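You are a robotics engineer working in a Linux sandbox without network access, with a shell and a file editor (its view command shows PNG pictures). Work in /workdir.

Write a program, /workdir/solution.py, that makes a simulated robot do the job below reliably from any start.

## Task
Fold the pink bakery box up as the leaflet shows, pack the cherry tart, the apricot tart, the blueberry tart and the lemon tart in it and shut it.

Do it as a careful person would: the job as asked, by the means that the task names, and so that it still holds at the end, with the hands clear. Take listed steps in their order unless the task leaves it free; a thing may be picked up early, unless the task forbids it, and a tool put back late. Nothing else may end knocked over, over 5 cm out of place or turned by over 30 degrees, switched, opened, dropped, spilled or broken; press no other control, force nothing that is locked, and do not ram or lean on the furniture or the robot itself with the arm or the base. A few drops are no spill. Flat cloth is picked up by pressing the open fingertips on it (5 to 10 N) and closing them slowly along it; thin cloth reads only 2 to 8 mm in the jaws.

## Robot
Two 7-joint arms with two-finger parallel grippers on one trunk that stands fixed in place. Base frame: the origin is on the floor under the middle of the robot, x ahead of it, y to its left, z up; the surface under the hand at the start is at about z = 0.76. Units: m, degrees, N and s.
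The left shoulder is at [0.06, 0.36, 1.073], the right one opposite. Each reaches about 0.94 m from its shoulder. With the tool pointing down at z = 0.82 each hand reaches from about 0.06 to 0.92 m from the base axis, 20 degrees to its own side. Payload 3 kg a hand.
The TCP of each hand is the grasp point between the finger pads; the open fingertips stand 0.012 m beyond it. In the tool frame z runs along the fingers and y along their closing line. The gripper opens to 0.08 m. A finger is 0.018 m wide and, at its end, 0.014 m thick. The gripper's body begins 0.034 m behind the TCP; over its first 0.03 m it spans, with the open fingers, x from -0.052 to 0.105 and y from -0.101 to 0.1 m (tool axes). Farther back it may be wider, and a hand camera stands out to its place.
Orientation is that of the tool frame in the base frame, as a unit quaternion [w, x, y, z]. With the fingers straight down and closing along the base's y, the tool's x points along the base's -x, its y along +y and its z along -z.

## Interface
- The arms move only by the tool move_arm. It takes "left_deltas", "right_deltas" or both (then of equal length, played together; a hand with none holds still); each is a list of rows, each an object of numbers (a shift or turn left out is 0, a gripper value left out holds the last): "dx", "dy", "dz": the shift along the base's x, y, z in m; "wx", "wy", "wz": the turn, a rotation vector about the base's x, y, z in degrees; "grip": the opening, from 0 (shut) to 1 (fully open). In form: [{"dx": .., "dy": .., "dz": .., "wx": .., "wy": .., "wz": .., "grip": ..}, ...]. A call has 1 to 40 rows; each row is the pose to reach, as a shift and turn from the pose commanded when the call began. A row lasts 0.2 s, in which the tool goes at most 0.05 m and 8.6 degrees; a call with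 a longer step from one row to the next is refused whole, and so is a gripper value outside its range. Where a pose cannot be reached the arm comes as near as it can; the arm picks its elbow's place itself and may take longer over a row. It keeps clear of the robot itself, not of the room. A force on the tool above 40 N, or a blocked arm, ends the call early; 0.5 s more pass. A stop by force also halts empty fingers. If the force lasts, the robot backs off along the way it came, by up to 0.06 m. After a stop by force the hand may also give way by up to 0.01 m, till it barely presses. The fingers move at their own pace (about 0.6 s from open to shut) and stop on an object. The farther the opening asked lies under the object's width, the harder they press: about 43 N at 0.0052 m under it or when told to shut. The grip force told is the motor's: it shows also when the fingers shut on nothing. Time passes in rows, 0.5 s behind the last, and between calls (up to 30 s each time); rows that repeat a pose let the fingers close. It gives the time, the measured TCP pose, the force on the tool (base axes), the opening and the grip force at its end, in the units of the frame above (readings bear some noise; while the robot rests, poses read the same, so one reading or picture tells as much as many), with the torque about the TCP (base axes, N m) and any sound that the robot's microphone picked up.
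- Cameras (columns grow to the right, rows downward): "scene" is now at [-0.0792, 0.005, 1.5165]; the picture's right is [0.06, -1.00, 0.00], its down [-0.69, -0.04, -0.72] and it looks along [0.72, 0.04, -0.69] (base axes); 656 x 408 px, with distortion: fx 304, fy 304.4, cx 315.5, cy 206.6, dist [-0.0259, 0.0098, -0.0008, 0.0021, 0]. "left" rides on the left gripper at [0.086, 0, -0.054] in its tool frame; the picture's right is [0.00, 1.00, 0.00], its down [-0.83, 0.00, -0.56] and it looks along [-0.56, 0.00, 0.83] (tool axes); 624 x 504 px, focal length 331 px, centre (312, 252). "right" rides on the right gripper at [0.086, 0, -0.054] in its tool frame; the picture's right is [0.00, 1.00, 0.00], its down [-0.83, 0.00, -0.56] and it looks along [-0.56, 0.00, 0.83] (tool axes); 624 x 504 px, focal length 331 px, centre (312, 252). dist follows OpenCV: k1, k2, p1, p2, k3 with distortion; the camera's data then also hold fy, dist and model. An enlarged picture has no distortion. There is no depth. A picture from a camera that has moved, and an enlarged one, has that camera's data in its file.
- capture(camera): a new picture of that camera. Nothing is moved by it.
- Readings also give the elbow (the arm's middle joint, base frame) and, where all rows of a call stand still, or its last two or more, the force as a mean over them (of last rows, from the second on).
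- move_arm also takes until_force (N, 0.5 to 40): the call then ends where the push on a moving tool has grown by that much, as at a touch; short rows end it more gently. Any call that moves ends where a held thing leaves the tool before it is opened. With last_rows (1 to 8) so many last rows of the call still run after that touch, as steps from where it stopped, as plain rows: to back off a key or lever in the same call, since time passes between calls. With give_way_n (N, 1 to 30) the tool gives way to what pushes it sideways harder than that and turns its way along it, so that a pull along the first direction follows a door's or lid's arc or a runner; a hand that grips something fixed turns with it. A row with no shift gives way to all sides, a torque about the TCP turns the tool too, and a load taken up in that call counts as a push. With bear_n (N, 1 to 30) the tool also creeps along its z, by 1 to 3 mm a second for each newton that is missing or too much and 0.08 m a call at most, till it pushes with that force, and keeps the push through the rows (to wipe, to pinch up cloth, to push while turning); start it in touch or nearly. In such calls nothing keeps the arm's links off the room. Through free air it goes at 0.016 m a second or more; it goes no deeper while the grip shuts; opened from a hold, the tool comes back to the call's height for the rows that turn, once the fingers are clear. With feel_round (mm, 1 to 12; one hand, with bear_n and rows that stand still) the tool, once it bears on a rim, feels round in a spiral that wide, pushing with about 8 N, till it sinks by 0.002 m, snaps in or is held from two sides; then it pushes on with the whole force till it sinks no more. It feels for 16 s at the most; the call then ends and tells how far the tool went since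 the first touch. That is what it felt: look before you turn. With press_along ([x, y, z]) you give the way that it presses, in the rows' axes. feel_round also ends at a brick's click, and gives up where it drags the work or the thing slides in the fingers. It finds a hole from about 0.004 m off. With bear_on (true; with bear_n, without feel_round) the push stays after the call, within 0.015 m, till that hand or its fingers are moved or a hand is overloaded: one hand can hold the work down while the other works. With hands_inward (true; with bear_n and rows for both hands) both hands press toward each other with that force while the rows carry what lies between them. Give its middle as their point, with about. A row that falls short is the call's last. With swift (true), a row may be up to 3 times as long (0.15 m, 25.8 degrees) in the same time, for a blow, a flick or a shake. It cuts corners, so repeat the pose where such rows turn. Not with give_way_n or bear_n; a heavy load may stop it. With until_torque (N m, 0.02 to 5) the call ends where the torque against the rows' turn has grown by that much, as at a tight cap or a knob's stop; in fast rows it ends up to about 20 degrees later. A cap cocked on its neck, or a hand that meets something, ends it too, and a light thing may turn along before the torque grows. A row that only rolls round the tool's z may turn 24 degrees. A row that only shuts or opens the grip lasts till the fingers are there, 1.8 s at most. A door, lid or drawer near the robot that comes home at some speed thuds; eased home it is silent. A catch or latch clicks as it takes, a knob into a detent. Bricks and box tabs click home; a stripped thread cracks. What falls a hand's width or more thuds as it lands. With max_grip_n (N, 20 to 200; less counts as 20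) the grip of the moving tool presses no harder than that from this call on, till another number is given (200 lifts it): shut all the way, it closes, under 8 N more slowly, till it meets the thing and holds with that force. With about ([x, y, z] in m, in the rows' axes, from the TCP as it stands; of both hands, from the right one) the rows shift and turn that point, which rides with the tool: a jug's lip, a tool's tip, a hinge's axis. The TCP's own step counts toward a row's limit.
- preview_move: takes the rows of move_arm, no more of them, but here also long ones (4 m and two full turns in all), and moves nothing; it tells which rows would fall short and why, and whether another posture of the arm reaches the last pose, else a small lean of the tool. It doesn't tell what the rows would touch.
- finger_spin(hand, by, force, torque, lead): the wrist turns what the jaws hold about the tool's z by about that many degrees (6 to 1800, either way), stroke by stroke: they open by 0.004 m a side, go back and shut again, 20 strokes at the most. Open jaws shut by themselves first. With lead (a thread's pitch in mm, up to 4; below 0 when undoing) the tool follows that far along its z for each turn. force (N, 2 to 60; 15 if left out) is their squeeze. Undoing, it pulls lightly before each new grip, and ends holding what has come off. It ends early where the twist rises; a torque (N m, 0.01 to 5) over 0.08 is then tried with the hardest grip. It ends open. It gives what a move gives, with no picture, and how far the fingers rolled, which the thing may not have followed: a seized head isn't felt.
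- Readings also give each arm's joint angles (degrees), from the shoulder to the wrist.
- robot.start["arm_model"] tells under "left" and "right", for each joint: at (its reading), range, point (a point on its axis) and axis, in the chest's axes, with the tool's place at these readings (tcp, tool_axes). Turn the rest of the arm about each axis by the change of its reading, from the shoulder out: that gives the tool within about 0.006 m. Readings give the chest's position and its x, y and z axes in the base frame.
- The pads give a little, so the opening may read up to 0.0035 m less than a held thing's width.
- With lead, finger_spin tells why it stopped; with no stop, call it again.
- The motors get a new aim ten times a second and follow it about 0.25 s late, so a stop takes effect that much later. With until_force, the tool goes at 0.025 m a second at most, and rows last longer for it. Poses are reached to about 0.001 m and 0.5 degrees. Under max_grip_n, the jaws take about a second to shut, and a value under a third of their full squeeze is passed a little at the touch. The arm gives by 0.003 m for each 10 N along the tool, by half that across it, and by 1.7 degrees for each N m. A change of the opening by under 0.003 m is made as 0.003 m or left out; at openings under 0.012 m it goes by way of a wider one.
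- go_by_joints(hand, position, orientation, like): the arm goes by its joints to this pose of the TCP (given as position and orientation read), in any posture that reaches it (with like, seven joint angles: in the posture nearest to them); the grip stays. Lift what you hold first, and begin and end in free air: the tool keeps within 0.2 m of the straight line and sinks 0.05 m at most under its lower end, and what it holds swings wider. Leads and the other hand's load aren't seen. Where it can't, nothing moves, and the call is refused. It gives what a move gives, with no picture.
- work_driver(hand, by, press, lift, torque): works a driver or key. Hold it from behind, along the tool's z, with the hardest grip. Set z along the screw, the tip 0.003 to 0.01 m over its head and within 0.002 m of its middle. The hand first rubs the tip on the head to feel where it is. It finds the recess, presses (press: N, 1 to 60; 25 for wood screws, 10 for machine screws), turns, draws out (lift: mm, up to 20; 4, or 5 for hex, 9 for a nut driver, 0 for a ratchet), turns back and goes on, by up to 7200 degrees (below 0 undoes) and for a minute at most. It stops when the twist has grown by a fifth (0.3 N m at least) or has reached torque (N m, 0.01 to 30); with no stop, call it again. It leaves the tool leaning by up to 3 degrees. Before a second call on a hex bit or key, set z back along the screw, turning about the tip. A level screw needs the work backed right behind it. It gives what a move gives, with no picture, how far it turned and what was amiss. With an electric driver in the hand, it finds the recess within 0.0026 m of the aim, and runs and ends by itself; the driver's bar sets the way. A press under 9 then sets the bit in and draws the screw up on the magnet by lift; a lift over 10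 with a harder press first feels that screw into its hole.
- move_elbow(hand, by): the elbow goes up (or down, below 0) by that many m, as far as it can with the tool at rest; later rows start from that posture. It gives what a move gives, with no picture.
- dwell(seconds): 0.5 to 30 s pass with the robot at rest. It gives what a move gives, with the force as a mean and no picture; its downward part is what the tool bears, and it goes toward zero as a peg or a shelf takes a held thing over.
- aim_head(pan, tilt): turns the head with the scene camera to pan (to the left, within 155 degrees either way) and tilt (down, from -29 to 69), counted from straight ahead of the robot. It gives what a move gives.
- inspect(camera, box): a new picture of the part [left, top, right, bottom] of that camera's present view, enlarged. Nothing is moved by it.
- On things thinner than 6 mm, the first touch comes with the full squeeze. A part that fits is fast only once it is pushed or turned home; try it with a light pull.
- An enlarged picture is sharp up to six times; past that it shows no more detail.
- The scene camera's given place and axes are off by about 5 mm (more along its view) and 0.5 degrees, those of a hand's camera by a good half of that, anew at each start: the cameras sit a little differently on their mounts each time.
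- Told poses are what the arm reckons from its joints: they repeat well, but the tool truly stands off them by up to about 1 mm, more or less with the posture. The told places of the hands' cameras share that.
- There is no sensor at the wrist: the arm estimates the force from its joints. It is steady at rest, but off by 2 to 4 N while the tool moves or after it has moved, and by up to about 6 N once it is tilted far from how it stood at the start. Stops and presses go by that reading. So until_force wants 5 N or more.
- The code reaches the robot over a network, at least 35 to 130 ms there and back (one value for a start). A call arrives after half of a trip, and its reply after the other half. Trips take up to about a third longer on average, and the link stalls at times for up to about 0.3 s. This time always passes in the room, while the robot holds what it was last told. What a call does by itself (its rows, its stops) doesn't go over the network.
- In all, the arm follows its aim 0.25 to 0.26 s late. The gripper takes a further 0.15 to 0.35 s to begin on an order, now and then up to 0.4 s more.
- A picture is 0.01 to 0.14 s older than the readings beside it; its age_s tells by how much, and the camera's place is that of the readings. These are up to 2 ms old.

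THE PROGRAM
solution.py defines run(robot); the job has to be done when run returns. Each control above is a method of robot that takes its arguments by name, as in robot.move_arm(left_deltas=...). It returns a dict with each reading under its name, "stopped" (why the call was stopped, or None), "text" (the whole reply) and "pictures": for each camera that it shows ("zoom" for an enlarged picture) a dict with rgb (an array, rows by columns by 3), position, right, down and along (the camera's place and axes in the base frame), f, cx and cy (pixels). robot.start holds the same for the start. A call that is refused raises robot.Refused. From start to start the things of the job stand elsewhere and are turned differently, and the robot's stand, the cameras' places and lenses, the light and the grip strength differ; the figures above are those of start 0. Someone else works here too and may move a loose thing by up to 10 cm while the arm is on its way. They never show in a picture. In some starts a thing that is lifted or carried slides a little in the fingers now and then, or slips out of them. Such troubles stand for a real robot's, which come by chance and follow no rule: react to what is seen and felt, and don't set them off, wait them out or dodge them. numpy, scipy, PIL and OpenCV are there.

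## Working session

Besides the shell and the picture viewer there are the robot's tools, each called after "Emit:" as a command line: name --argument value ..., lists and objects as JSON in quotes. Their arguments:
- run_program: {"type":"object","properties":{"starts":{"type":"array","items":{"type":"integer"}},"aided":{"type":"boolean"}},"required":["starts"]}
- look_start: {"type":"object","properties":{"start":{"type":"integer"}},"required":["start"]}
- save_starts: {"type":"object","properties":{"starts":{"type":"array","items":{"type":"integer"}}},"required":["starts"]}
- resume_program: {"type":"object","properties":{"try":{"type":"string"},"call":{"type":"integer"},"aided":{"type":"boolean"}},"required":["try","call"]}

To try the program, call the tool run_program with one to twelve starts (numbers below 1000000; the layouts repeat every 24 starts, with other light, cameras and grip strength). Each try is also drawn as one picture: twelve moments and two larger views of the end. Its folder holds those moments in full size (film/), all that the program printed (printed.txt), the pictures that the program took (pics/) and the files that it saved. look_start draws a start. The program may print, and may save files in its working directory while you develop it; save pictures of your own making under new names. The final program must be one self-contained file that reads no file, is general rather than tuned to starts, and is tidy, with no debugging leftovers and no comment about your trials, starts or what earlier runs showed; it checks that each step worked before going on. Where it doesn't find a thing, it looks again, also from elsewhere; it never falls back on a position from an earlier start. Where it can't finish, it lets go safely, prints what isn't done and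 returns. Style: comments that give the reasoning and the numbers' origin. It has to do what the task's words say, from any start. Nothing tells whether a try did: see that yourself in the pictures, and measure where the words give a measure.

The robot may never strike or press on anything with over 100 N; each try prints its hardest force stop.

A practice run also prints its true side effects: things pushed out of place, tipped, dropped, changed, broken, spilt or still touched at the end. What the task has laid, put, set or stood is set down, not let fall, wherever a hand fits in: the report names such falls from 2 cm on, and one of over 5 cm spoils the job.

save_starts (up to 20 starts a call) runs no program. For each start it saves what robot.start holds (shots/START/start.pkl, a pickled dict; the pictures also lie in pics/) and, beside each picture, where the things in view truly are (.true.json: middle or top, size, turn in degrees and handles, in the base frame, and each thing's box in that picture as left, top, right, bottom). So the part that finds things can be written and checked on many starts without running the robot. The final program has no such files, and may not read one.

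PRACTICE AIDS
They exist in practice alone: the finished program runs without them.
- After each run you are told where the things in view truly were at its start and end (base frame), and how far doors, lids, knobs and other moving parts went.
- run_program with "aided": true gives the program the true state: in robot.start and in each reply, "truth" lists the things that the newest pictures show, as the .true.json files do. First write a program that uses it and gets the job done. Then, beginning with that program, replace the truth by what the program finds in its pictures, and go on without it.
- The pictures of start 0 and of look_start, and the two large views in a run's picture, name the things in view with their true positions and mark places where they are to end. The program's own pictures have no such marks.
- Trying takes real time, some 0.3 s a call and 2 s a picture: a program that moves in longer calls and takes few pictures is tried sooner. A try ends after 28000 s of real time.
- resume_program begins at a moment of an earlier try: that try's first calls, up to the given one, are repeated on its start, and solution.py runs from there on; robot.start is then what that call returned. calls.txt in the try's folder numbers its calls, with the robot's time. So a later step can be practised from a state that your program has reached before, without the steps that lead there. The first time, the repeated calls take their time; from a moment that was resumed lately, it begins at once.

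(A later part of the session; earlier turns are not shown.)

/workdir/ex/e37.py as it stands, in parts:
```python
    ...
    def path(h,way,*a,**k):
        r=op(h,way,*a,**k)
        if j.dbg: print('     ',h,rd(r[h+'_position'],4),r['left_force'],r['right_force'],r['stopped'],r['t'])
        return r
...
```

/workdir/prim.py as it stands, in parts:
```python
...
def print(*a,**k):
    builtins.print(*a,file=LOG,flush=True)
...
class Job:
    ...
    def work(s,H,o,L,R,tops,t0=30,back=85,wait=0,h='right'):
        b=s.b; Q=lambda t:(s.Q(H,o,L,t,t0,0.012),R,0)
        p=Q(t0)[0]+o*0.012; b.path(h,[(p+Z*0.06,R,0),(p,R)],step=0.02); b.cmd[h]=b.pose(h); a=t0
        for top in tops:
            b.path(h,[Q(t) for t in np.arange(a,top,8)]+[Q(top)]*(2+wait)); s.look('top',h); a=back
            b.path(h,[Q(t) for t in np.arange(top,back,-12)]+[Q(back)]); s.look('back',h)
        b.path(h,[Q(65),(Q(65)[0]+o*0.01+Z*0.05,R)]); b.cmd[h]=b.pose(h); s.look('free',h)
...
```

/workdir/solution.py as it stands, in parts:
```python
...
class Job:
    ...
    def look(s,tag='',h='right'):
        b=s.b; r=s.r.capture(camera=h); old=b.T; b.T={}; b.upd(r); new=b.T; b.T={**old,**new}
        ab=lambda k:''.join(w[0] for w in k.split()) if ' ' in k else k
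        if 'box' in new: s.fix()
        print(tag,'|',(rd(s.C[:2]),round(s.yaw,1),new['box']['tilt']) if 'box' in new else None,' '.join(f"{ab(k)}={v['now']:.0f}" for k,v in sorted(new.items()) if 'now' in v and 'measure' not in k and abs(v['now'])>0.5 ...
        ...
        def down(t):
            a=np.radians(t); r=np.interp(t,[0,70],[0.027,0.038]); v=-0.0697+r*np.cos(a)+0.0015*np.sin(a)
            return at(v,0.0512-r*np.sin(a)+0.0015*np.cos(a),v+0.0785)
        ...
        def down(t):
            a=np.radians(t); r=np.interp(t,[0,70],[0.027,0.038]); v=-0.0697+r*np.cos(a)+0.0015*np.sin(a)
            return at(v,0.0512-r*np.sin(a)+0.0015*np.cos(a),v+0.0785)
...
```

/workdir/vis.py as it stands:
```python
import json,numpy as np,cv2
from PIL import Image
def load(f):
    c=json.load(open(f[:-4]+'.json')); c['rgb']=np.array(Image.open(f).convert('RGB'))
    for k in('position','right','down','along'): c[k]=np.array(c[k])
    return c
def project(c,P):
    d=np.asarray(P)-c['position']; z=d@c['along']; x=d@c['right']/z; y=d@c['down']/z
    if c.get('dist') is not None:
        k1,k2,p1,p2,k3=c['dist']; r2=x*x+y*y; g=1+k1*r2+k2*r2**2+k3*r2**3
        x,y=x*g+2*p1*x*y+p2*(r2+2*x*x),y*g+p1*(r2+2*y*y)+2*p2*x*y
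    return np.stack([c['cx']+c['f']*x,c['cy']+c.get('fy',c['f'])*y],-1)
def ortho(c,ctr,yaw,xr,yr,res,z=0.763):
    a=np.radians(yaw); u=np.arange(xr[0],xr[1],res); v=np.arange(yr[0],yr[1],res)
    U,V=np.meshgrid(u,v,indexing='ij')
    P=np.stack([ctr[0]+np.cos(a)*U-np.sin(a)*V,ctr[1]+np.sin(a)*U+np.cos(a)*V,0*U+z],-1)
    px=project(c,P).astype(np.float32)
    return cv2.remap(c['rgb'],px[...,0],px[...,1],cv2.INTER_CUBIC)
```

View /workdir/runs/052_start0/film.png

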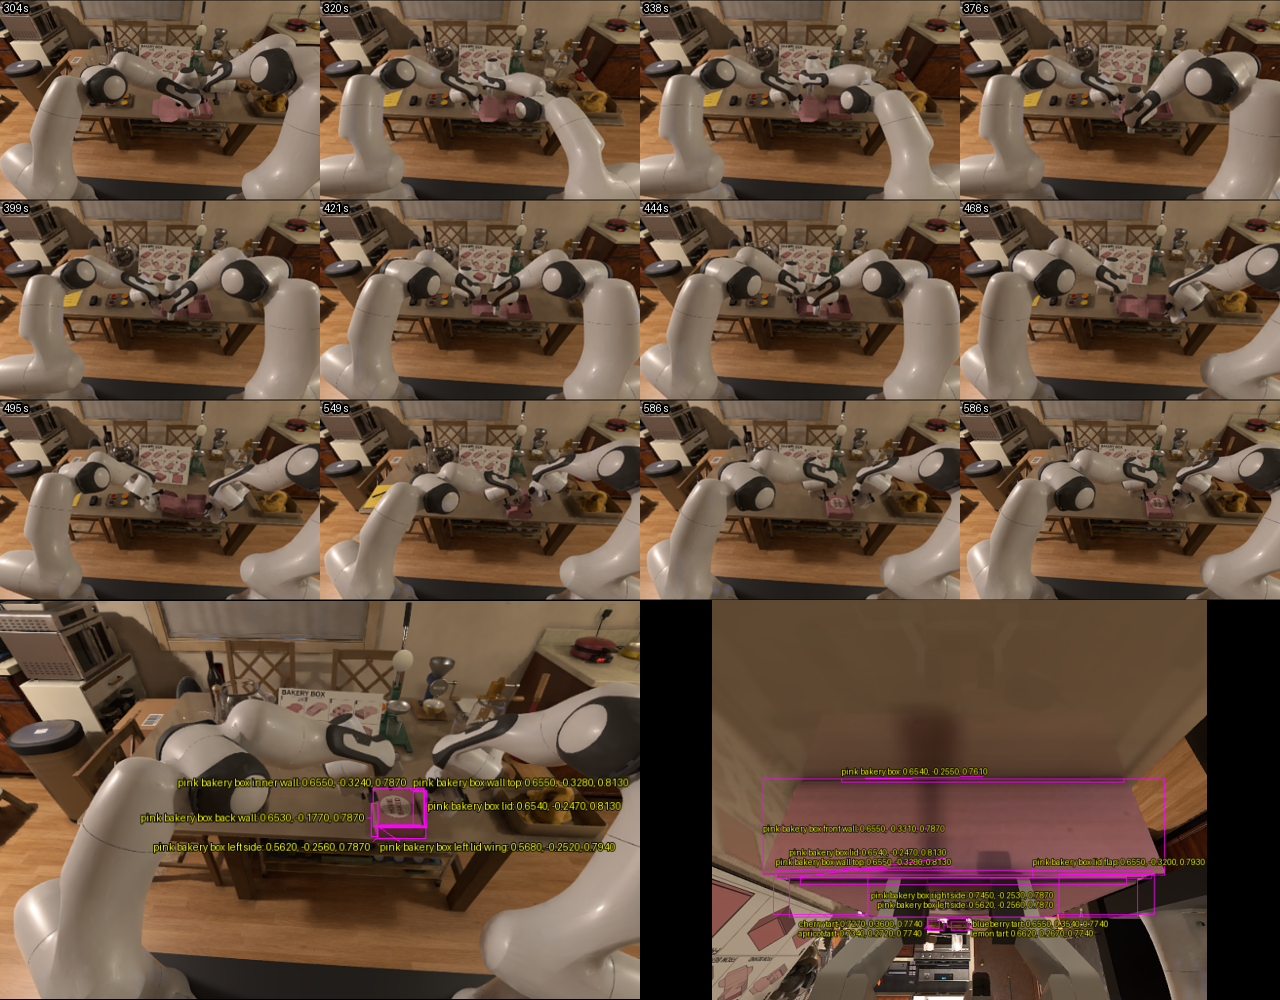

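```bash
cd /workdir && ls shots/0 shots/0/pics; cat > lay.py <<'E'
import json,glob,numpy as np
def things(k):
    T={}
    for f in glob.glob(f'shots/{k}/**/*.true.json',recursive=True):
        d=json.load(open(f))
        for x in (d['things'] if isinstance(d,dict) else d): T[x['name']]=x
    return T
if __name__=='__main__':
  for k in range(24):
    T=things(k); b=T.get('pink bakery box'); t=T.get('tin tart tray')
    oth=[(n,np.round(x['centre'][:2],2).tolist()) for n,x in T.items() if 'pink' not in n and 'tart' not in n and 'centre' in x and 'button' not in n]
    print(k,b and (b['centre'][:2],b['yaw']),t and (t['centre'][:2],t['yaw']),oth)
E
python3 lay.py; cat feas.py | head -40
```

```text
shots/0:
pics
start.pkl

shots/0/pics:
000_left.json
000_left.png
000_left.true.json
000_right.json
000_right.png
000_right.true.json
000_scene.json
000_scene.png
000_scene.true.json
0 ([0.686, -0.222], 2.0) ([0.695, 0.313], -85.0) [('laser measure', [0.68, 0.5])]
1 ([0.744, -0.37], 25.0) ([0.673, 0.189], 23.0) [('laser measure', [0.68, 0.35])]
2 ([0.714, -0.237], 1.0) None []
3 ([0.725, -0.224], 4.0) ([0.774, 0.35], -19.0) [('laser measure', [0.72, 0.5])]
4 ([0.727, -0.277], 2.0) ([0.664, 0.19], 6.0) [('laser measure', [0.68, 0.4])]
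5 ([0.709, -0.225], 16.0) ([0.694, 0.294], -16.0) [('laser measure', [0.68, 0.45])]
6 ([0.716, -0.209], -4.0) ([0.728, 0.271], 107.0) []
7 ([0.735, -0.255], -163.0) ([0.791, 0.283], -98.0) []
8 ([0.704, -0.306], -177.0) ([0.699, 0.092], 167.0) []
9 ([0.726, -0.352], 4.0) ([0.813, 0.149], 75.0) [('laser measure', [0.72, 0.35])]
10 ([0.747, -0.36], -3.0) ([0.742, 0.142], 164.0) [('laser measure', [0.72, 0.35])]
11 ([0.696, -0.325], 22.0) ([0.745, 0.176], -42.0) [('laser measure', [0.68, 0.35])]
12 ([0.689, -0.357], -23.0) None [('yellow legal pad', [0.73, 0.6])]
13 ([0.71, -0.214], 24.0) None []
14 ([0.733, -0.29], -3.0) ([0.725, 0.176], 110.0) [('laser measure', [0.68, 0.4])]
15 ([0.713, -0.301], -3.0) ([0.706, 0.239], -158.0) [('laser measure', [0.68, 0.4])]
16 ([0.729, -0.274], 2.0) ([0.705, 0.235], 109.0) [('laser measure', [0.68, 0.4])]
17 ([0.719, -0.326], 6.0) ([0.761, 0.219], 6.0) [('laser measure', [0.72, 0.4])]
18 ([0.712, -0.257], -178.0) None []
19 ([0.768, -0.326], 153.0) ([0.746, -0.008], 90.0) [('laser measure', [0.68, 0.3]), ('glass water bottle', [0.98, 0.22])]
20 ([0.748, -0.23], 16.0) ([0.761, 0.222], -21.0) [('laser measure', [0.72, 0.45])]
21 ([0.694, -0.276], -13.0) ([0.675, 0.205], -34.0) [('laser measure', [0.68, 0.4])]
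22 ([0.715, -0.387], 19.0) ([0.733, 0.099], 106.0) [('laser measure', [0.68, 0.3])]
23 ([0.729, -0.275], -6.0) None [('laser measure', [0.68, 0.4])]
from kin import *
st=pickle.load(open('/workdir/shots/0/start.pkl','rb')); ARM={h:Arm(st,h) for h in('left','right')}
def frame(z,y):
    z=np.array(z,float); z/=np.linalg.norm(z); y=np.array(y,float); y-=z*(y@z); y/=np.linalg.norm(y); return np.column_stack([np.cross(y,z),y,z])
def follow(h,poses,n=12,seed=0):
    a=ARM[h]; rng=np.random.default_rng(seed); out=[]
    for k in range(n):
        q=rng.uniform(np.radians([-60,0,-90,30,-160,0,-200]),np.radians([60,90,90,150,160,170,110]))
        qs=[]
        for p,R in poses:
            q,e=a.ik(p,R,q,it=40 if qs else 100)
            if e>2e-3 or (qs and np.abs(q-qs[-1]).max()>0.7): break
            qs.append(q)
        if qs: 
            Q=np.array(qs); out.append((len(qs),round(np.degrees(min((Q-a.lo).min(),(a.hi-Q).min()))),np.degrees(Q[0]).round().tolist(),np.degrees(Q[-1]).round().tolist()))
    return sorted(out,reverse=True)
if __name__=='__main__':
    H=np.array([0.57,-0.22,0.7613])
    for phi in(-50,-25,0,25,50):
      for sg in(1,-1):
        R0=frame([np.cos(np.radians(phi)),np.sin(np.radians(phi)),0],[0,0,sg])
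        poses=[(H+rv([0,t,0])@np.array([-0.04,0,0]),rv([0,t,0])@R0) for t in range(0,121,10)]
        print(phi,sg,follow('right',poses)[:2])
```

```bash
cd /workdir && cat > t.py <<'E'
from vis import *
ims=[]
for k in range(24):
    c=load(f'shots/{k}/pics/000_scene.png')
    im=ortho(c,(0,0),0,(0.48,1.08),(-0.85,0.65),0.0035)[::-1,::-1].copy()
    cv2.putText(im,str(k),(5,20),0,0.6,(0,255,255),2)
    for y in(-0.6,-0.4,-0.2,0,0.2,0.4): cv2.line(im,(int((0.65-y)/0.0035),165),(int((0.65-y)/0.0035),172),(0,255,255),1)
    ims.append(im)
Image.fromarray(np.vstack([np.hstack(ims[i*3:i*3+3]) for i in range(8)])).save('/tmp/m.png')
E
python3 t.py
```

```text
(no output)
```

View /tmp/m.png

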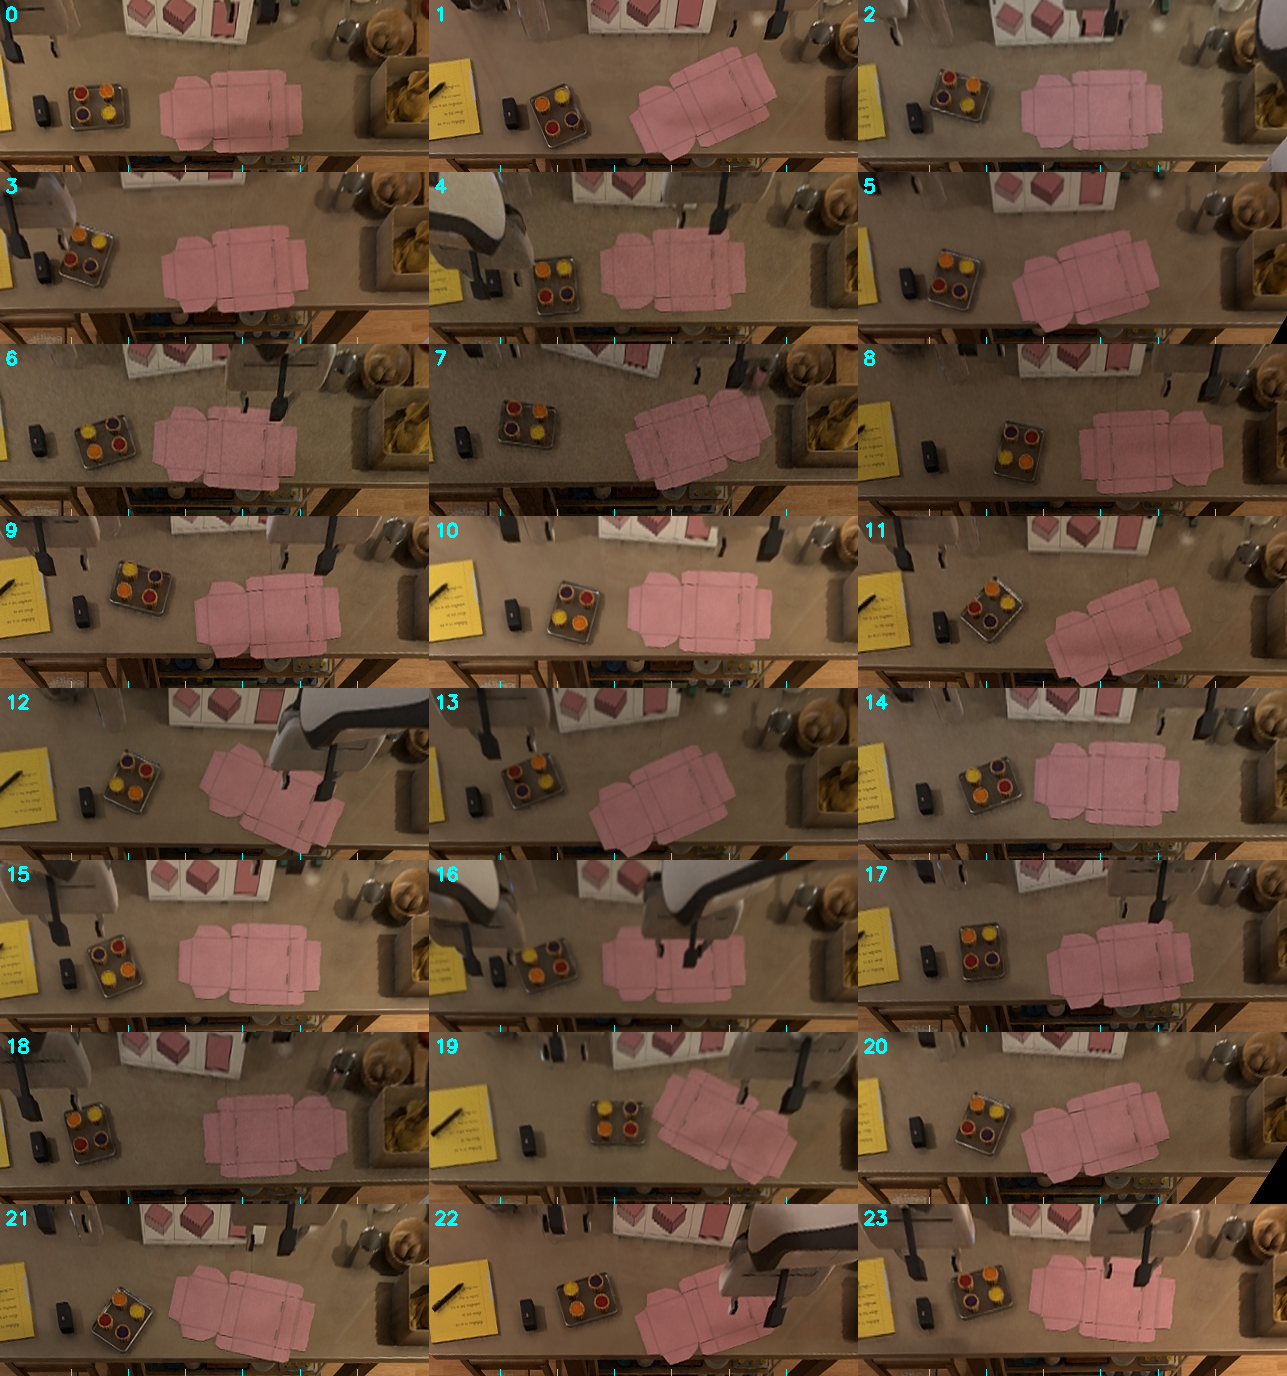

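```bash
cd /workdir
ls -l --time-style=full-iso runs/051_start0/pics | sed -n '2p;$p'; ls -l --time-style=full-iso runs/051_start0/ runs/052_start0 | grep -v pics; ls -l --time-style=full-iso ex/e37.py ex/e38.py; cat ex/e26.py ex/e29.py ex/e31.py; python3 - <<'E'
import sys; sys.path.insert(0,'/workdir')
from lay import things
print([things(k)['pink bakery box']['centre'][2] for k in range(24)])
print(things(0)['pink bakery box'],things(0)['cherry tart'])
E
```

```text
-rw-r--r-- 1 agent agent    194 1970-01-01 00:00:00.000000000 +0000 214_right.json
-rw-r--r-- 1 agent agent 367988 1970-01-01 00:00:00.000000000 +0000 348_left.png
runs/051_start0/:
total 1572
-rw-r--r-- 1 agent agent    6022 1970-01-01 00:00:00.000000000 +0000 calls.txt
drwxr-xr-x 2 agent agent    4096 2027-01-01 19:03:09.821465930 +0000 film
-rw-r--r-- 1 agent agent 1554246 1970-01-01 00:00:00.000000000 +0000 film.png
-rw-r--r-- 1 agent agent    7349 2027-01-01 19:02:11.177463456 +0000 log.txt
-rw-r--r-- 1 agent agent       0 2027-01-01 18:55:03.173725911 +0000 printed.txt
-rw-r--r-- 1 agent agent   27985 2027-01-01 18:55:02.866574642 +0000 solution.py

runs/052_start0:
total 1636
-rw-r--r-- 1 agent agent    7418 1970-01-01 00:00:00.000000000 +0000 calls.txt
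drwxr-xr-x 2 agent agent    4096 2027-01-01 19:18:11.805503974 +0000 film
-rw-r--r-- 1 agent agent 1614856 1970-01-01 00:00:00.000000000 +0000 film.png
-rw-r--r-- 1 agent agent    4589 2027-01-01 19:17:50.077503058 +0000 log.txt
-rw-r--r-- 1 agent agent       0 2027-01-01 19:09:52.537544103 +0000 printed.txt
-rw-r--r-- 1 agent agent   28850 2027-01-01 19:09:52.263929548 +0000 solution.py
-rw-r--r-- 1 agent agent 1278 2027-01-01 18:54:45.520331915 +0000 ex/e37.py
-rw-r--r-- 1 agent agent 2143 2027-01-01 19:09:29.914642232 +0000 ex/e38.py
def run(robot):
    j=Job(robot); b=j.b; j.fix(); W=j.W
    b.go('right',W(0,0,0.03),j.Rb@DOWN,0)
    b.rel('right',[0,0,-0.03],until_force=6); b.rel('right',[0,0,-0.005])
    b.rel("right",[-0.05,-0.03,0],step=0.01)
    b.rel('right',[0,0,0.08]); b.cmd['right']=b.pose('right'); j.look('dragged')
    RR=j.Rb@rv(0,0,90)@DOWN
    b.go('right',W(0.15,-0.06,0.10),RR,0)
    j.hold(0.008,0.05,20); b.show('left')
    for sg in(1,-1):
        H=W(sg*0.0915,-0.055); o=sg*j.Rb[:,0]
        H,th,d0=j.lift(H,o,0.051,RR); j.upto(H,o,0.051,RR,70,th,d0)
        if sg==1: b.path('right',[(W(0.15,-0.13,0.09),RR),(W(-0.15,-0.13,0.09),RR)])
    j.unhold(back=0.02); j.look(); j.hold(0.0,0.17,0,N=30)
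    for sg in(-1,1):
        H=W(sg*0.0915,0.03); o=sg*j.Rb[:,0]
        j.work(H,o,0.051,RR,[162],back=88,wait=50)
    j.unhold(back=0.0); j.hold(0.01,0.285,0)
    j.ear2(1,-1,138,78,8); j.ear2(-1,-1,138,78,8); j.ear2(-1,1,162,92); j.ear2(1,1,162,92)
    j.turnto('right',W(0,-0.2,0.12),j.yaw,0); j.unhold(back=0.02); j.look()
    j.holdwall(); j.look()
    H=W(0,-0.1277); o=-j.Rb[:,1]; R=j.Rb@DOWN
    j.lift2(H,o,0.059,R,0.051,tilt=25,La=0.075)
    j.roll2(t0=10)
    j.unwall('left'); j.look()
def run(robot):
    j=Job(robot); b=j.b; j.look(); W=j.W
    b.path('right',[(W(0,-0.0715,0.033),b.cmd['right'][1],0)]*2,max_grip_n=45); j.look((b.last['right_opening'],b.last['right_grasp_force']))
    for k in range(7):
        b.rel('right',[0,0,0.0015],0); j.look((b.last['right_opening'],b.last['right_grasp_force']))
        if b.last['right_opening']<0.0125: break
    b.path('right',[(*b.cmd['right'],0.5)]*2,max_grip_n=200); j.look('open'); b.rel('right',[0,0,0.08]); j.look('up')
    j.unwall('left'); j.look()
    RR=j.Rb@rv(0,0,90)@DOWN
    j.hold(0.0,0.258,0,lean=30,grip=0.6); b.show('left')
    j.turnto('right',W(0.14,0.1,0.12),j.yaw+90,0)
    for sg in(1,-1):
        H=W(sg*0.087,0.192); o=sg*j.Rb[:,0]
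        H,th,d0=j.lift(H,o,0.043,RR,rises=(0.019,0.026)); j.upto(H,o,0.043,RR,70,th,d0)
        j.work(H,o,0.043,RR,[163],back=85,wait=25)
        if sg==1: b.path('right',[(W(0.13,0.13,0.12),RR),(W(-0.14,0.13,0.12),RR)])
    b.go('right',W(-0.1,0.0,0.14)); j.unhold(back=0.02); j.look()
    RL=j.Rb@DOWN
    b.go('left',W(0.04,0.36,0.12),RL,0.5)
    j.hold(-0.02,0.16,180,lean=6,h='right',N=28,grip=0.4)
    H=W(0.04,0.2708); o=j.Rb[:,1]
    H,th,d0=j.lift(H,o,0.042,RL,rises=(0.019,0.026),h='left',g=0.04); j.upto(H,o,0.042,RL,70,th,d0,h='left')
    j.unhold('right',back=0.02); j.look()
    j.gripside(-0.038,30,24); j.look()
    j.work(W(0,0.2708),o,0.042,RL,[165],back=85,wait=25,h='left')
    j.liftlid(); j.backup()
def run(robot):
    j=Job(robot); b=j.b; j.look(); W=j.W; R=b.cmd['right'][1]
    L=lambda t:j.look((t,b.last['right_opening'],round(b.last['right_position'][2]-0.012-0.7613,4)))
    b.path('right',[(W(0,-0.0715,0.040),R,0.014/0.08)]*2,max_grip_n=200); L('ease')
    b.path('right',[(W(0,-0.0715,0.026),R)],step=0.003); L('low')
    b.path('right',[(W(0,-0.0715,0.016),R)],step=0.0015,until_force=8); L('touch')
    b.path('right',[b.cmd['right']]*8,bear_n=18,press_along=[0,0,-1]); L('bear')
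    b.path('right',[(*b.cmd['right'],0)]*2,max_grip_n=30); L('squeeze')
    b.path('right',[(*b.cmd['right'],0.013/0.08)]*12,bear_n=25,press_along=[0,0,-1],max_grip_n=200); L('bear'); print(b.last['text'])
    b.path('right',[(*b.cmd['right'],0.5)]*2); L('open'); b.rel('right',[0,0,0.08]); j.look('up')
    j.unwall('left'); j.look()
    robot.dwell(seconds=30); j.look()
[0.761, 0.761, 0.761, 0.761, 0.761, 0.761, 0.761, 0.761, 0.761, 0.761, 0.761, 0.761, 0.761, 0.761, 0.761, 0.761, 0.761, 0.761, 0.761, 0.761, 0.761, 0.761, 0.761, 0.761]
{'name': 'pink bakery box', 'centre': [0.686, -0.222, 0.761], 'size': [0.183, 0.153, 0.003], 'yaw': 2.0, 'tilt': 0, 'foot_top_z': [0.76, 0.763]} {'name': 'cherry tart', 'centre': [0.727, 0.36, 0.774], 'size': [0.05, 0.049, 0.02], 'yaw': -85.0, 'tilt': 0, 'foot_top_z': [0.764, 0.784], 'box': [288, 256, 335, 299]}
```

```bash
cd /workdir; for d in runs/026_* runs/038_* runs/047_* runs/048_* runs/049_* runs/050_*; do echo $d $(stat -c %y $d/solution.py | cut -c12-19) $(stat -c %y $d/film | cut -c12-19) $(head -1 $d/calls.txt | cut -c1-60) $(tail -1 $d/calls.txt); done; nproc; cat runs/052_start0/pics/*right.json | head -c 600
```

```text
runs/026_start16 11:27:52 11:30:18 1 2.3 s move_arm 35 57.8 s capture
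runs/026_start26 11:27:54 11:30:14 1 2.0 s move_arm 35 56.6 s capture
runs/026_start3 11:27:54 11:30:14 1 2.2 s move_arm 35 58.5 s capture
runs/026_start6 11:27:53 11:30:13 1 2.2 s move_arm 35 58.5 s capture
runs/038_start0 15:45:12 15:58:11 1 2.4 s move_arm 160 286.3 s capture
runs/047_start0 18:28:31 18:31:26 1 2.4 s move_arm 346 563.2 s capture
runs/048_start0 18:33:11 18:36:20 1 2.4 s move_arm 348 564.2 s capture
runs/049_start0 18:39:59 18:41:08 1 1.6 s move_arm 31 38.6 s capture
runs/050_start0 18:43:07 18:50:53 1 2.4 s move_arm 344 589.6 s capture
2
{"position": [0.5649, -0.3919, 0.8073], "right": [-1.0, 0.0024, -0.0047], "down": [-0.0031, 0.4425, 0.8968], "along": [0.0043, 0.8968, -0.4425], "f": 331.1, "cx": 312.0, "cy": 252.0, "age_s": 0.107}{"position": [0.563, -0.3909, 0.8832], "right": [-1.0, 0.0013, 0.0029], "down": [0.0032, 0.4392, 0.8984], "along": [-0.0001, 0.8984, -0.4392], "f": 331.1, "cx": 312.0, "cy": 252.0, "age_s": 0.097}{"position": [0.6589, -0.4254, 0.7962], "right": [-1.0, 0.0022, -0.0016], "down": [-0.0014, 0.0954, 0.9954], "along": [0.0023, 0.9954, -0.0954], "f": 331.1, "cx": 312.0, "cy": 252.0, "age_s": 0.117}{"positi
```

```bash
cd /workdir && mkdir -p src
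python3 - <<'E'
import pickle,numpy as np
st=pickle.load(open('/workdir/shots/0/start.pkl','rb'))
print(st.keys()); print(st['arm_model']['right']['range'],st['arm_model']['left']['range']); print(st['arm_model']['right']['point'][:2]); print({k:(v if k!='rgb' else v.shape) for k,v in st['pictures']['right'].items()})
E
cat > src/p1_arms.py <<'E'
"""Fold the pink bakery box, pack the four tarts in it and shut it.

Card springs back by about 40 % of a fold, so every panel is bent well past its place while
the other hand pins the blank. The box is followed by fitting a hinged model of it to the
pink outline in the hand cameras' pictures. Units: m, degrees, N.
"""
import re

import cv2
import numpy as np
from scipy.spatial.transform import Rotation

X, Y, Z = np.eye(3)
DOWN = np.diag([-1.0, 1.0, -1.0])   # fingers down, closing along y, camera toward the robot
HANDS = ("left", "right")

# The gripper, from the robot's description.
TIP = 0.012        # the fingertips stand this far beyond the TCP
FINGER = 0.0135    # thickness of a fingertip along the closing line
FULL = 0.08        # widest opening
CAMERA = np.array([0.086, 0.0, -0.054])


class Snag(Exception):
    """A step did not go as planned; it may be tried again after a new look."""


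class GiveUp(Exception):
    """The job cannot be finished."""


def sin(degrees):
    return np.sin(np.radians(degrees))


def cos(degrees):
    return np.cos(np.radians(degrees))


def wrap(degrees, middle=0.0):
    """The same direction within 180 degrees of middle."""
    return (degrees - middle + 180) % 360 - 180 + middle


def turn(vector):
    """Matrix of a rotation vector in degrees."""
    return Rotation.from_rotvec(np.radians(vector)).as_matrix()


def turn_vector(matrix):
    return np.degrees(Rotation.from_matrix(matrix).as_rotvec())


def upright(yaw):
    """Fingers straight down, turned by yaw from DOWN."""
    return turn(Z * yaw) @ DOWN


class Arms:
    """Absolute waypoints on top of move_arm's relative rows."""

    def __init__(self, robot):
        self.robot = robot
        self.reply = robot.start
        chest = np.array(robot.start["chest position"])
        self.shoulder = {hand: chest + robot.start["arm_model"][hand]["point"][1] for hand in HANDS}
        self.aim = {hand: self.pose(hand) for hand in HANDS}
        self.clicks = 0

    def pose(self, hand):
        w, x, y, z = self.reply[hand + "_orientation"]
        return np.array(self.reply[hand + "_position"]), Rotation.from_quat([x, y, z, w]).as_matrix()

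    def opening(self, hand):
        return self.reply[hand + "_opening"]

    def slack(self, hand, place, axes):
        """Reach to spare at a pose. By the arm model the wrist lies 0.21 m behind the TCP and
        0.088 m beside the tool's axis, and gets 0.72 m from the shoulder at the most."""
        away = place - 0.21 * axes[:, 2] - self.shoulder[hand]
        along = away @ axes[:, 2]
        return 0.71 - np.hypot(along, np.sqrt(away @ away - along ** 2) - 0.088)

    def yaw_range(self, hand, place):
        """Yaws that the last joint allows here, with 15 degrees to spare at each end."""
        away = place - self.shoulder[hand]
        low, high = (-106, 196) if hand == "right" else (-196, 106)
        return np.degrees(np.arctan2(away[1], away[0])) + np.array([low, high])

    def lean_and_yaw(self, hand, place, axes):
        """Splits an orientation, so that turns can be led the way round that the wrist allows."""
        side = np.cross(-Z, axes[:, 2])
        lean = side * np.degrees(np.arccos(min(1.0, -axes[2, 2]))) / max(np.linalg.norm(side), 1e-9)
        flat = turn(lean).T @ axes @ DOWN
        yaw = np.degrees(np.arctan2(flat[1, 0], flat[0, 0]))
        return np.append(lean, wrap(yaw, self.yaw_range(hand, place).mean()))

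    def rows(self, hand, way, step):
        """Waypoints (place, axes[, opening]) cut into rows of at most step and 8 degrees."""
        place, axes = self.aim[hand]
        angles = self.lean_and_yaw(hand, place, axes)
        rows = []
        for goal, goal_axes, *opening in way:
            goal_angles = self.lean_and_yaw(hand, goal, goal_axes)
            change = goal_angles - angles
            sweep = np.linalg.norm(change[:3]) + abs(change[3])
            count = int(max(np.linalg.norm(goal - place) / step, sweep / 8.2) - 1e-6) + 1
            for part in np.arange(1, count + 1) / count:
                now = angles + change * part
                rows.append((place + (goal - place) * part, turn(now[:3]) @ upright(now[3]), opening))
            place, angles = goal, goal_angles
        return rows

    def play(self, rows, **options):
        """Plays rows, given per hand. True if until_force ended them; other stops are snags."""
        while any(rows.values()):
            deltas = {hand: [] for hand in rows}
            for hand in rows:
                place, axes = self.aim[hand]
                for goal, goal_axes, opening in rows[hand][:40]:
                    spin = turn_vector(goal_axes @ axes.T)
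                    if np.linalg.norm(spin) > 170:
                        break
                    row = dict(zip(("dx", "dy", "dz", "wx", "wy", "wz"), [*(goal - place), *spin]))
                    row.update({"grip": np.clip(width / FULL, 0, 1) for width in opening})
                    deltas[hand].append({key: float(value) for key, value in row.items()})
            done = min(map(len, deltas.values()))
            self.reply = self.robot.move_arm(
                **{hand + "_deltas": deltas[hand][:done] for hand in rows}, **options)
            text, stopped = self.reply["text"], self.reply["stopped"]
            self.clicks += sum(line.count("click") for line in text.splitlines() if line.startswith("heard"))
            # After a stop, a press or a pose out of reach the robot's aim is no longer the last row.
            lost = stopped or "bear_n" in options or "out of reach" in text
            for hand in rows:
                self.aim[hand] = self.pose(hand) if lost else rows[hand][done - 1][:2]
            if stopped and "as much as was asked" in stopped:
                return True
            if stopped and "left the tool" in stopped and self.empty_handed:
                # Card that slides off a pushing finger is reported like a lost load: go on.
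                done = int(re.search(r"row (\d+)", stopped).group(1))
            elif stopped:
                raise Snag(stopped.split(";")[0])
            rows = {hand: rows[hand][done:] for hand in rows}
        return False

    empty_handed = True

    def move(self, hand, way, step=0.045, **options):
        return self.play({hand: self.rows(hand, way, step)}, **options)

    def fly(self, hand, way, step=0.045):
        """A move that ends in free air, where the reading is the best knowledge of the aim."""
        self.move(hand, way, step)
        self.aim[hand] = self.pose(hand)

    def shift(self, hand, by, *opening, **options):
        place, axes = self.aim[hand]
        return self.move(hand, [(place + by, axes, *opening)], **options)

    def grip(self, hand, opening, **options):
        self.move(hand, [(*self.aim[hand], opening)] * 2, **options)
        return self.opening(hand)

    def feel(self, hand, by, force=6):
        """Creeps until a touch. Stops act 0.25 s late, so 1.5 mm rows overrun by only 2 mm."""
        return self.shift(hand, by, step=0.0015, until_force=force)

    def enter(self, hand, place, axes):
        """Goes slowly to a pose among the card walls, where nothing should be touched."""
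        if self.move(hand, [(place, axes)], step=0.005, until_force=10):
            raise Snag("the %s hand met something on its way in" % hand)
        self.aim[hand] = self.pose(hand)

    def bear(self, hand, force):
        """Presses down and keeps pressing while the other hand works."""
        self.shift(hand, -0.002 * Z, bear_n=force, bear_on=True, press_along=[0, 0, -1])

    def rise(self, hand, by, *opening):
        """Up and off the work; slowly at first, as a pressing hand is aimed 10 mm too deep."""
        place, axes = self.aim[hand]
        first = min(by, 0.018)
        rows = self.rows(hand, [(place + Z * first, axes, *opening)], 0.006)
        self.play({hand: rows + [(place + Z * height, axes, opening) for height in
                                 np.linspace(first, by, int((by - first) / 0.03) + 2)[1:]]})
        self.aim[hand] = self.pose(hand)

    def view(self, hand, spot, yaw=0.0, lean=14.0):
        """Brings a hand's camera to spot, or as near as it reaches. The camera looks 34 degrees
        off the fingers; leaning the hand turns it toward straight down."""
        axes = turn(Z * yaw) @ turn(Y * lean) @ DOWN
        place = spot - axes @ CAMERA
        while self.slack(hand, place, axes) < 0.005:
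            away = (place - self.shoulder[hand]) * [1, 1, 0]
            place = place - 0.005 * away / np.linalg.norm(away)
        self.fly(hand, [(place, axes, 0.0)])
E
cat > bld.sh <<'E'
#!/bin/sh
cd /workdir; for f in src/p*.py; do cat $f; printf '\n\n'; done > /tmp/all.py
python3 - "$@" <<'P'
import sys
s=open('/tmp/all.py').read().rstrip()+'\n'
for f in sys.argv[1:]: s+='\n\n'+open(f).read()
open('/workdir/solution.py','w').write(s)
P
E
chmod +x bld.sh; cat > ex/g1.py <<'E'
def run(robot):
    import pickle
    a=Arms(robot); out=[]
    def shot(h):
        r=robot.capture(camera=h); out.append((h,r['pictures'][h],{k:v for k,v in a.reply.items() if k not in('pictures','arm_model')},r.get('truth'),list(r.keys())))
    a.view('left',np.array([0.65,0.2,1.12])); shot('left')
    a.view('right',np.array([0.66,-0.27,1.14])); shot('right')
    T={x['name']:x for o in out for x in (o[3]['things'] if isinstance(o[3],dict) else o[3])}
    b=T['pink bakery box']; c=np.array(b['centre'])+turn(Z*b['yaw'])@Y*0.06; c[2]=1.12
    a.view('right',c+[0,-0.12,0],90); shot('right')
    a.view('right',c+[0.03,-0.05,0],180,20); shot('right')
    a.view('right',np.array([0.55,-0.5,1.12]),90)
    a.view('left',c+[-0.03,0.25,0],-90,5); shot('left')
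    a.view('left',c+[-0.08,0.2,0],0); shot('left')
    t=np.array(T['cherry tart']['centre'])
    a.fly('left',[(t+[0,0,0.12],DOWN,0.06)]); shot('left')
    pickle.dump(out,open('views.pkl','wb'))
E
./bld.sh ex/g1.py
```

```text
dict_keys(['stopped', 'text', 't', 'left_position', 'left_orientation', 'left_force', 'left_torque', 'left_opening', 'left_grasp_force', 'left_joint angles', 'left_elbow', 'right_position', 'right_orientation', 'right_force', 'right_torque', 'right_opening', 'right_grasp_force', 'right_joint angles', 'right_elbow', 'chest position', 'chest axes', 'head pan, tilt', 'pictures', 'arm_model'])
[[-164.0, 164.0], [-99.0, 99.0], [-164.0, 164.0], [6.0, 174.0], [-164.0, 164.0], [-33.0, 179.0], [-209.0, 119.0]] [[-164.0, 164.0], [-99.0, 99.0], [-164.0, 164.0], [6.0, 174.0], [-164.0, 164.0], [-33.0, 179.0], [-209.0, 119.0]]
[[0.06, -0.36, 0.0], [0.06, -0.36, 0.0]]
{'position': array([ 0.4794, -0.1332,  1.138 ]), 'right': array([ 4.0e-04,  1.0e+00, -2.2e-03]), 'down': array([0.8272, 0.0009, 0.5619]), 'along': array([ 0.5619, -0.0021, -0.8272]), 'f': 331.1, 'cx': 312.0, 'cy': 252.0, 'age_s': 0.115, 'rgb': (504, 624, 3)}
```

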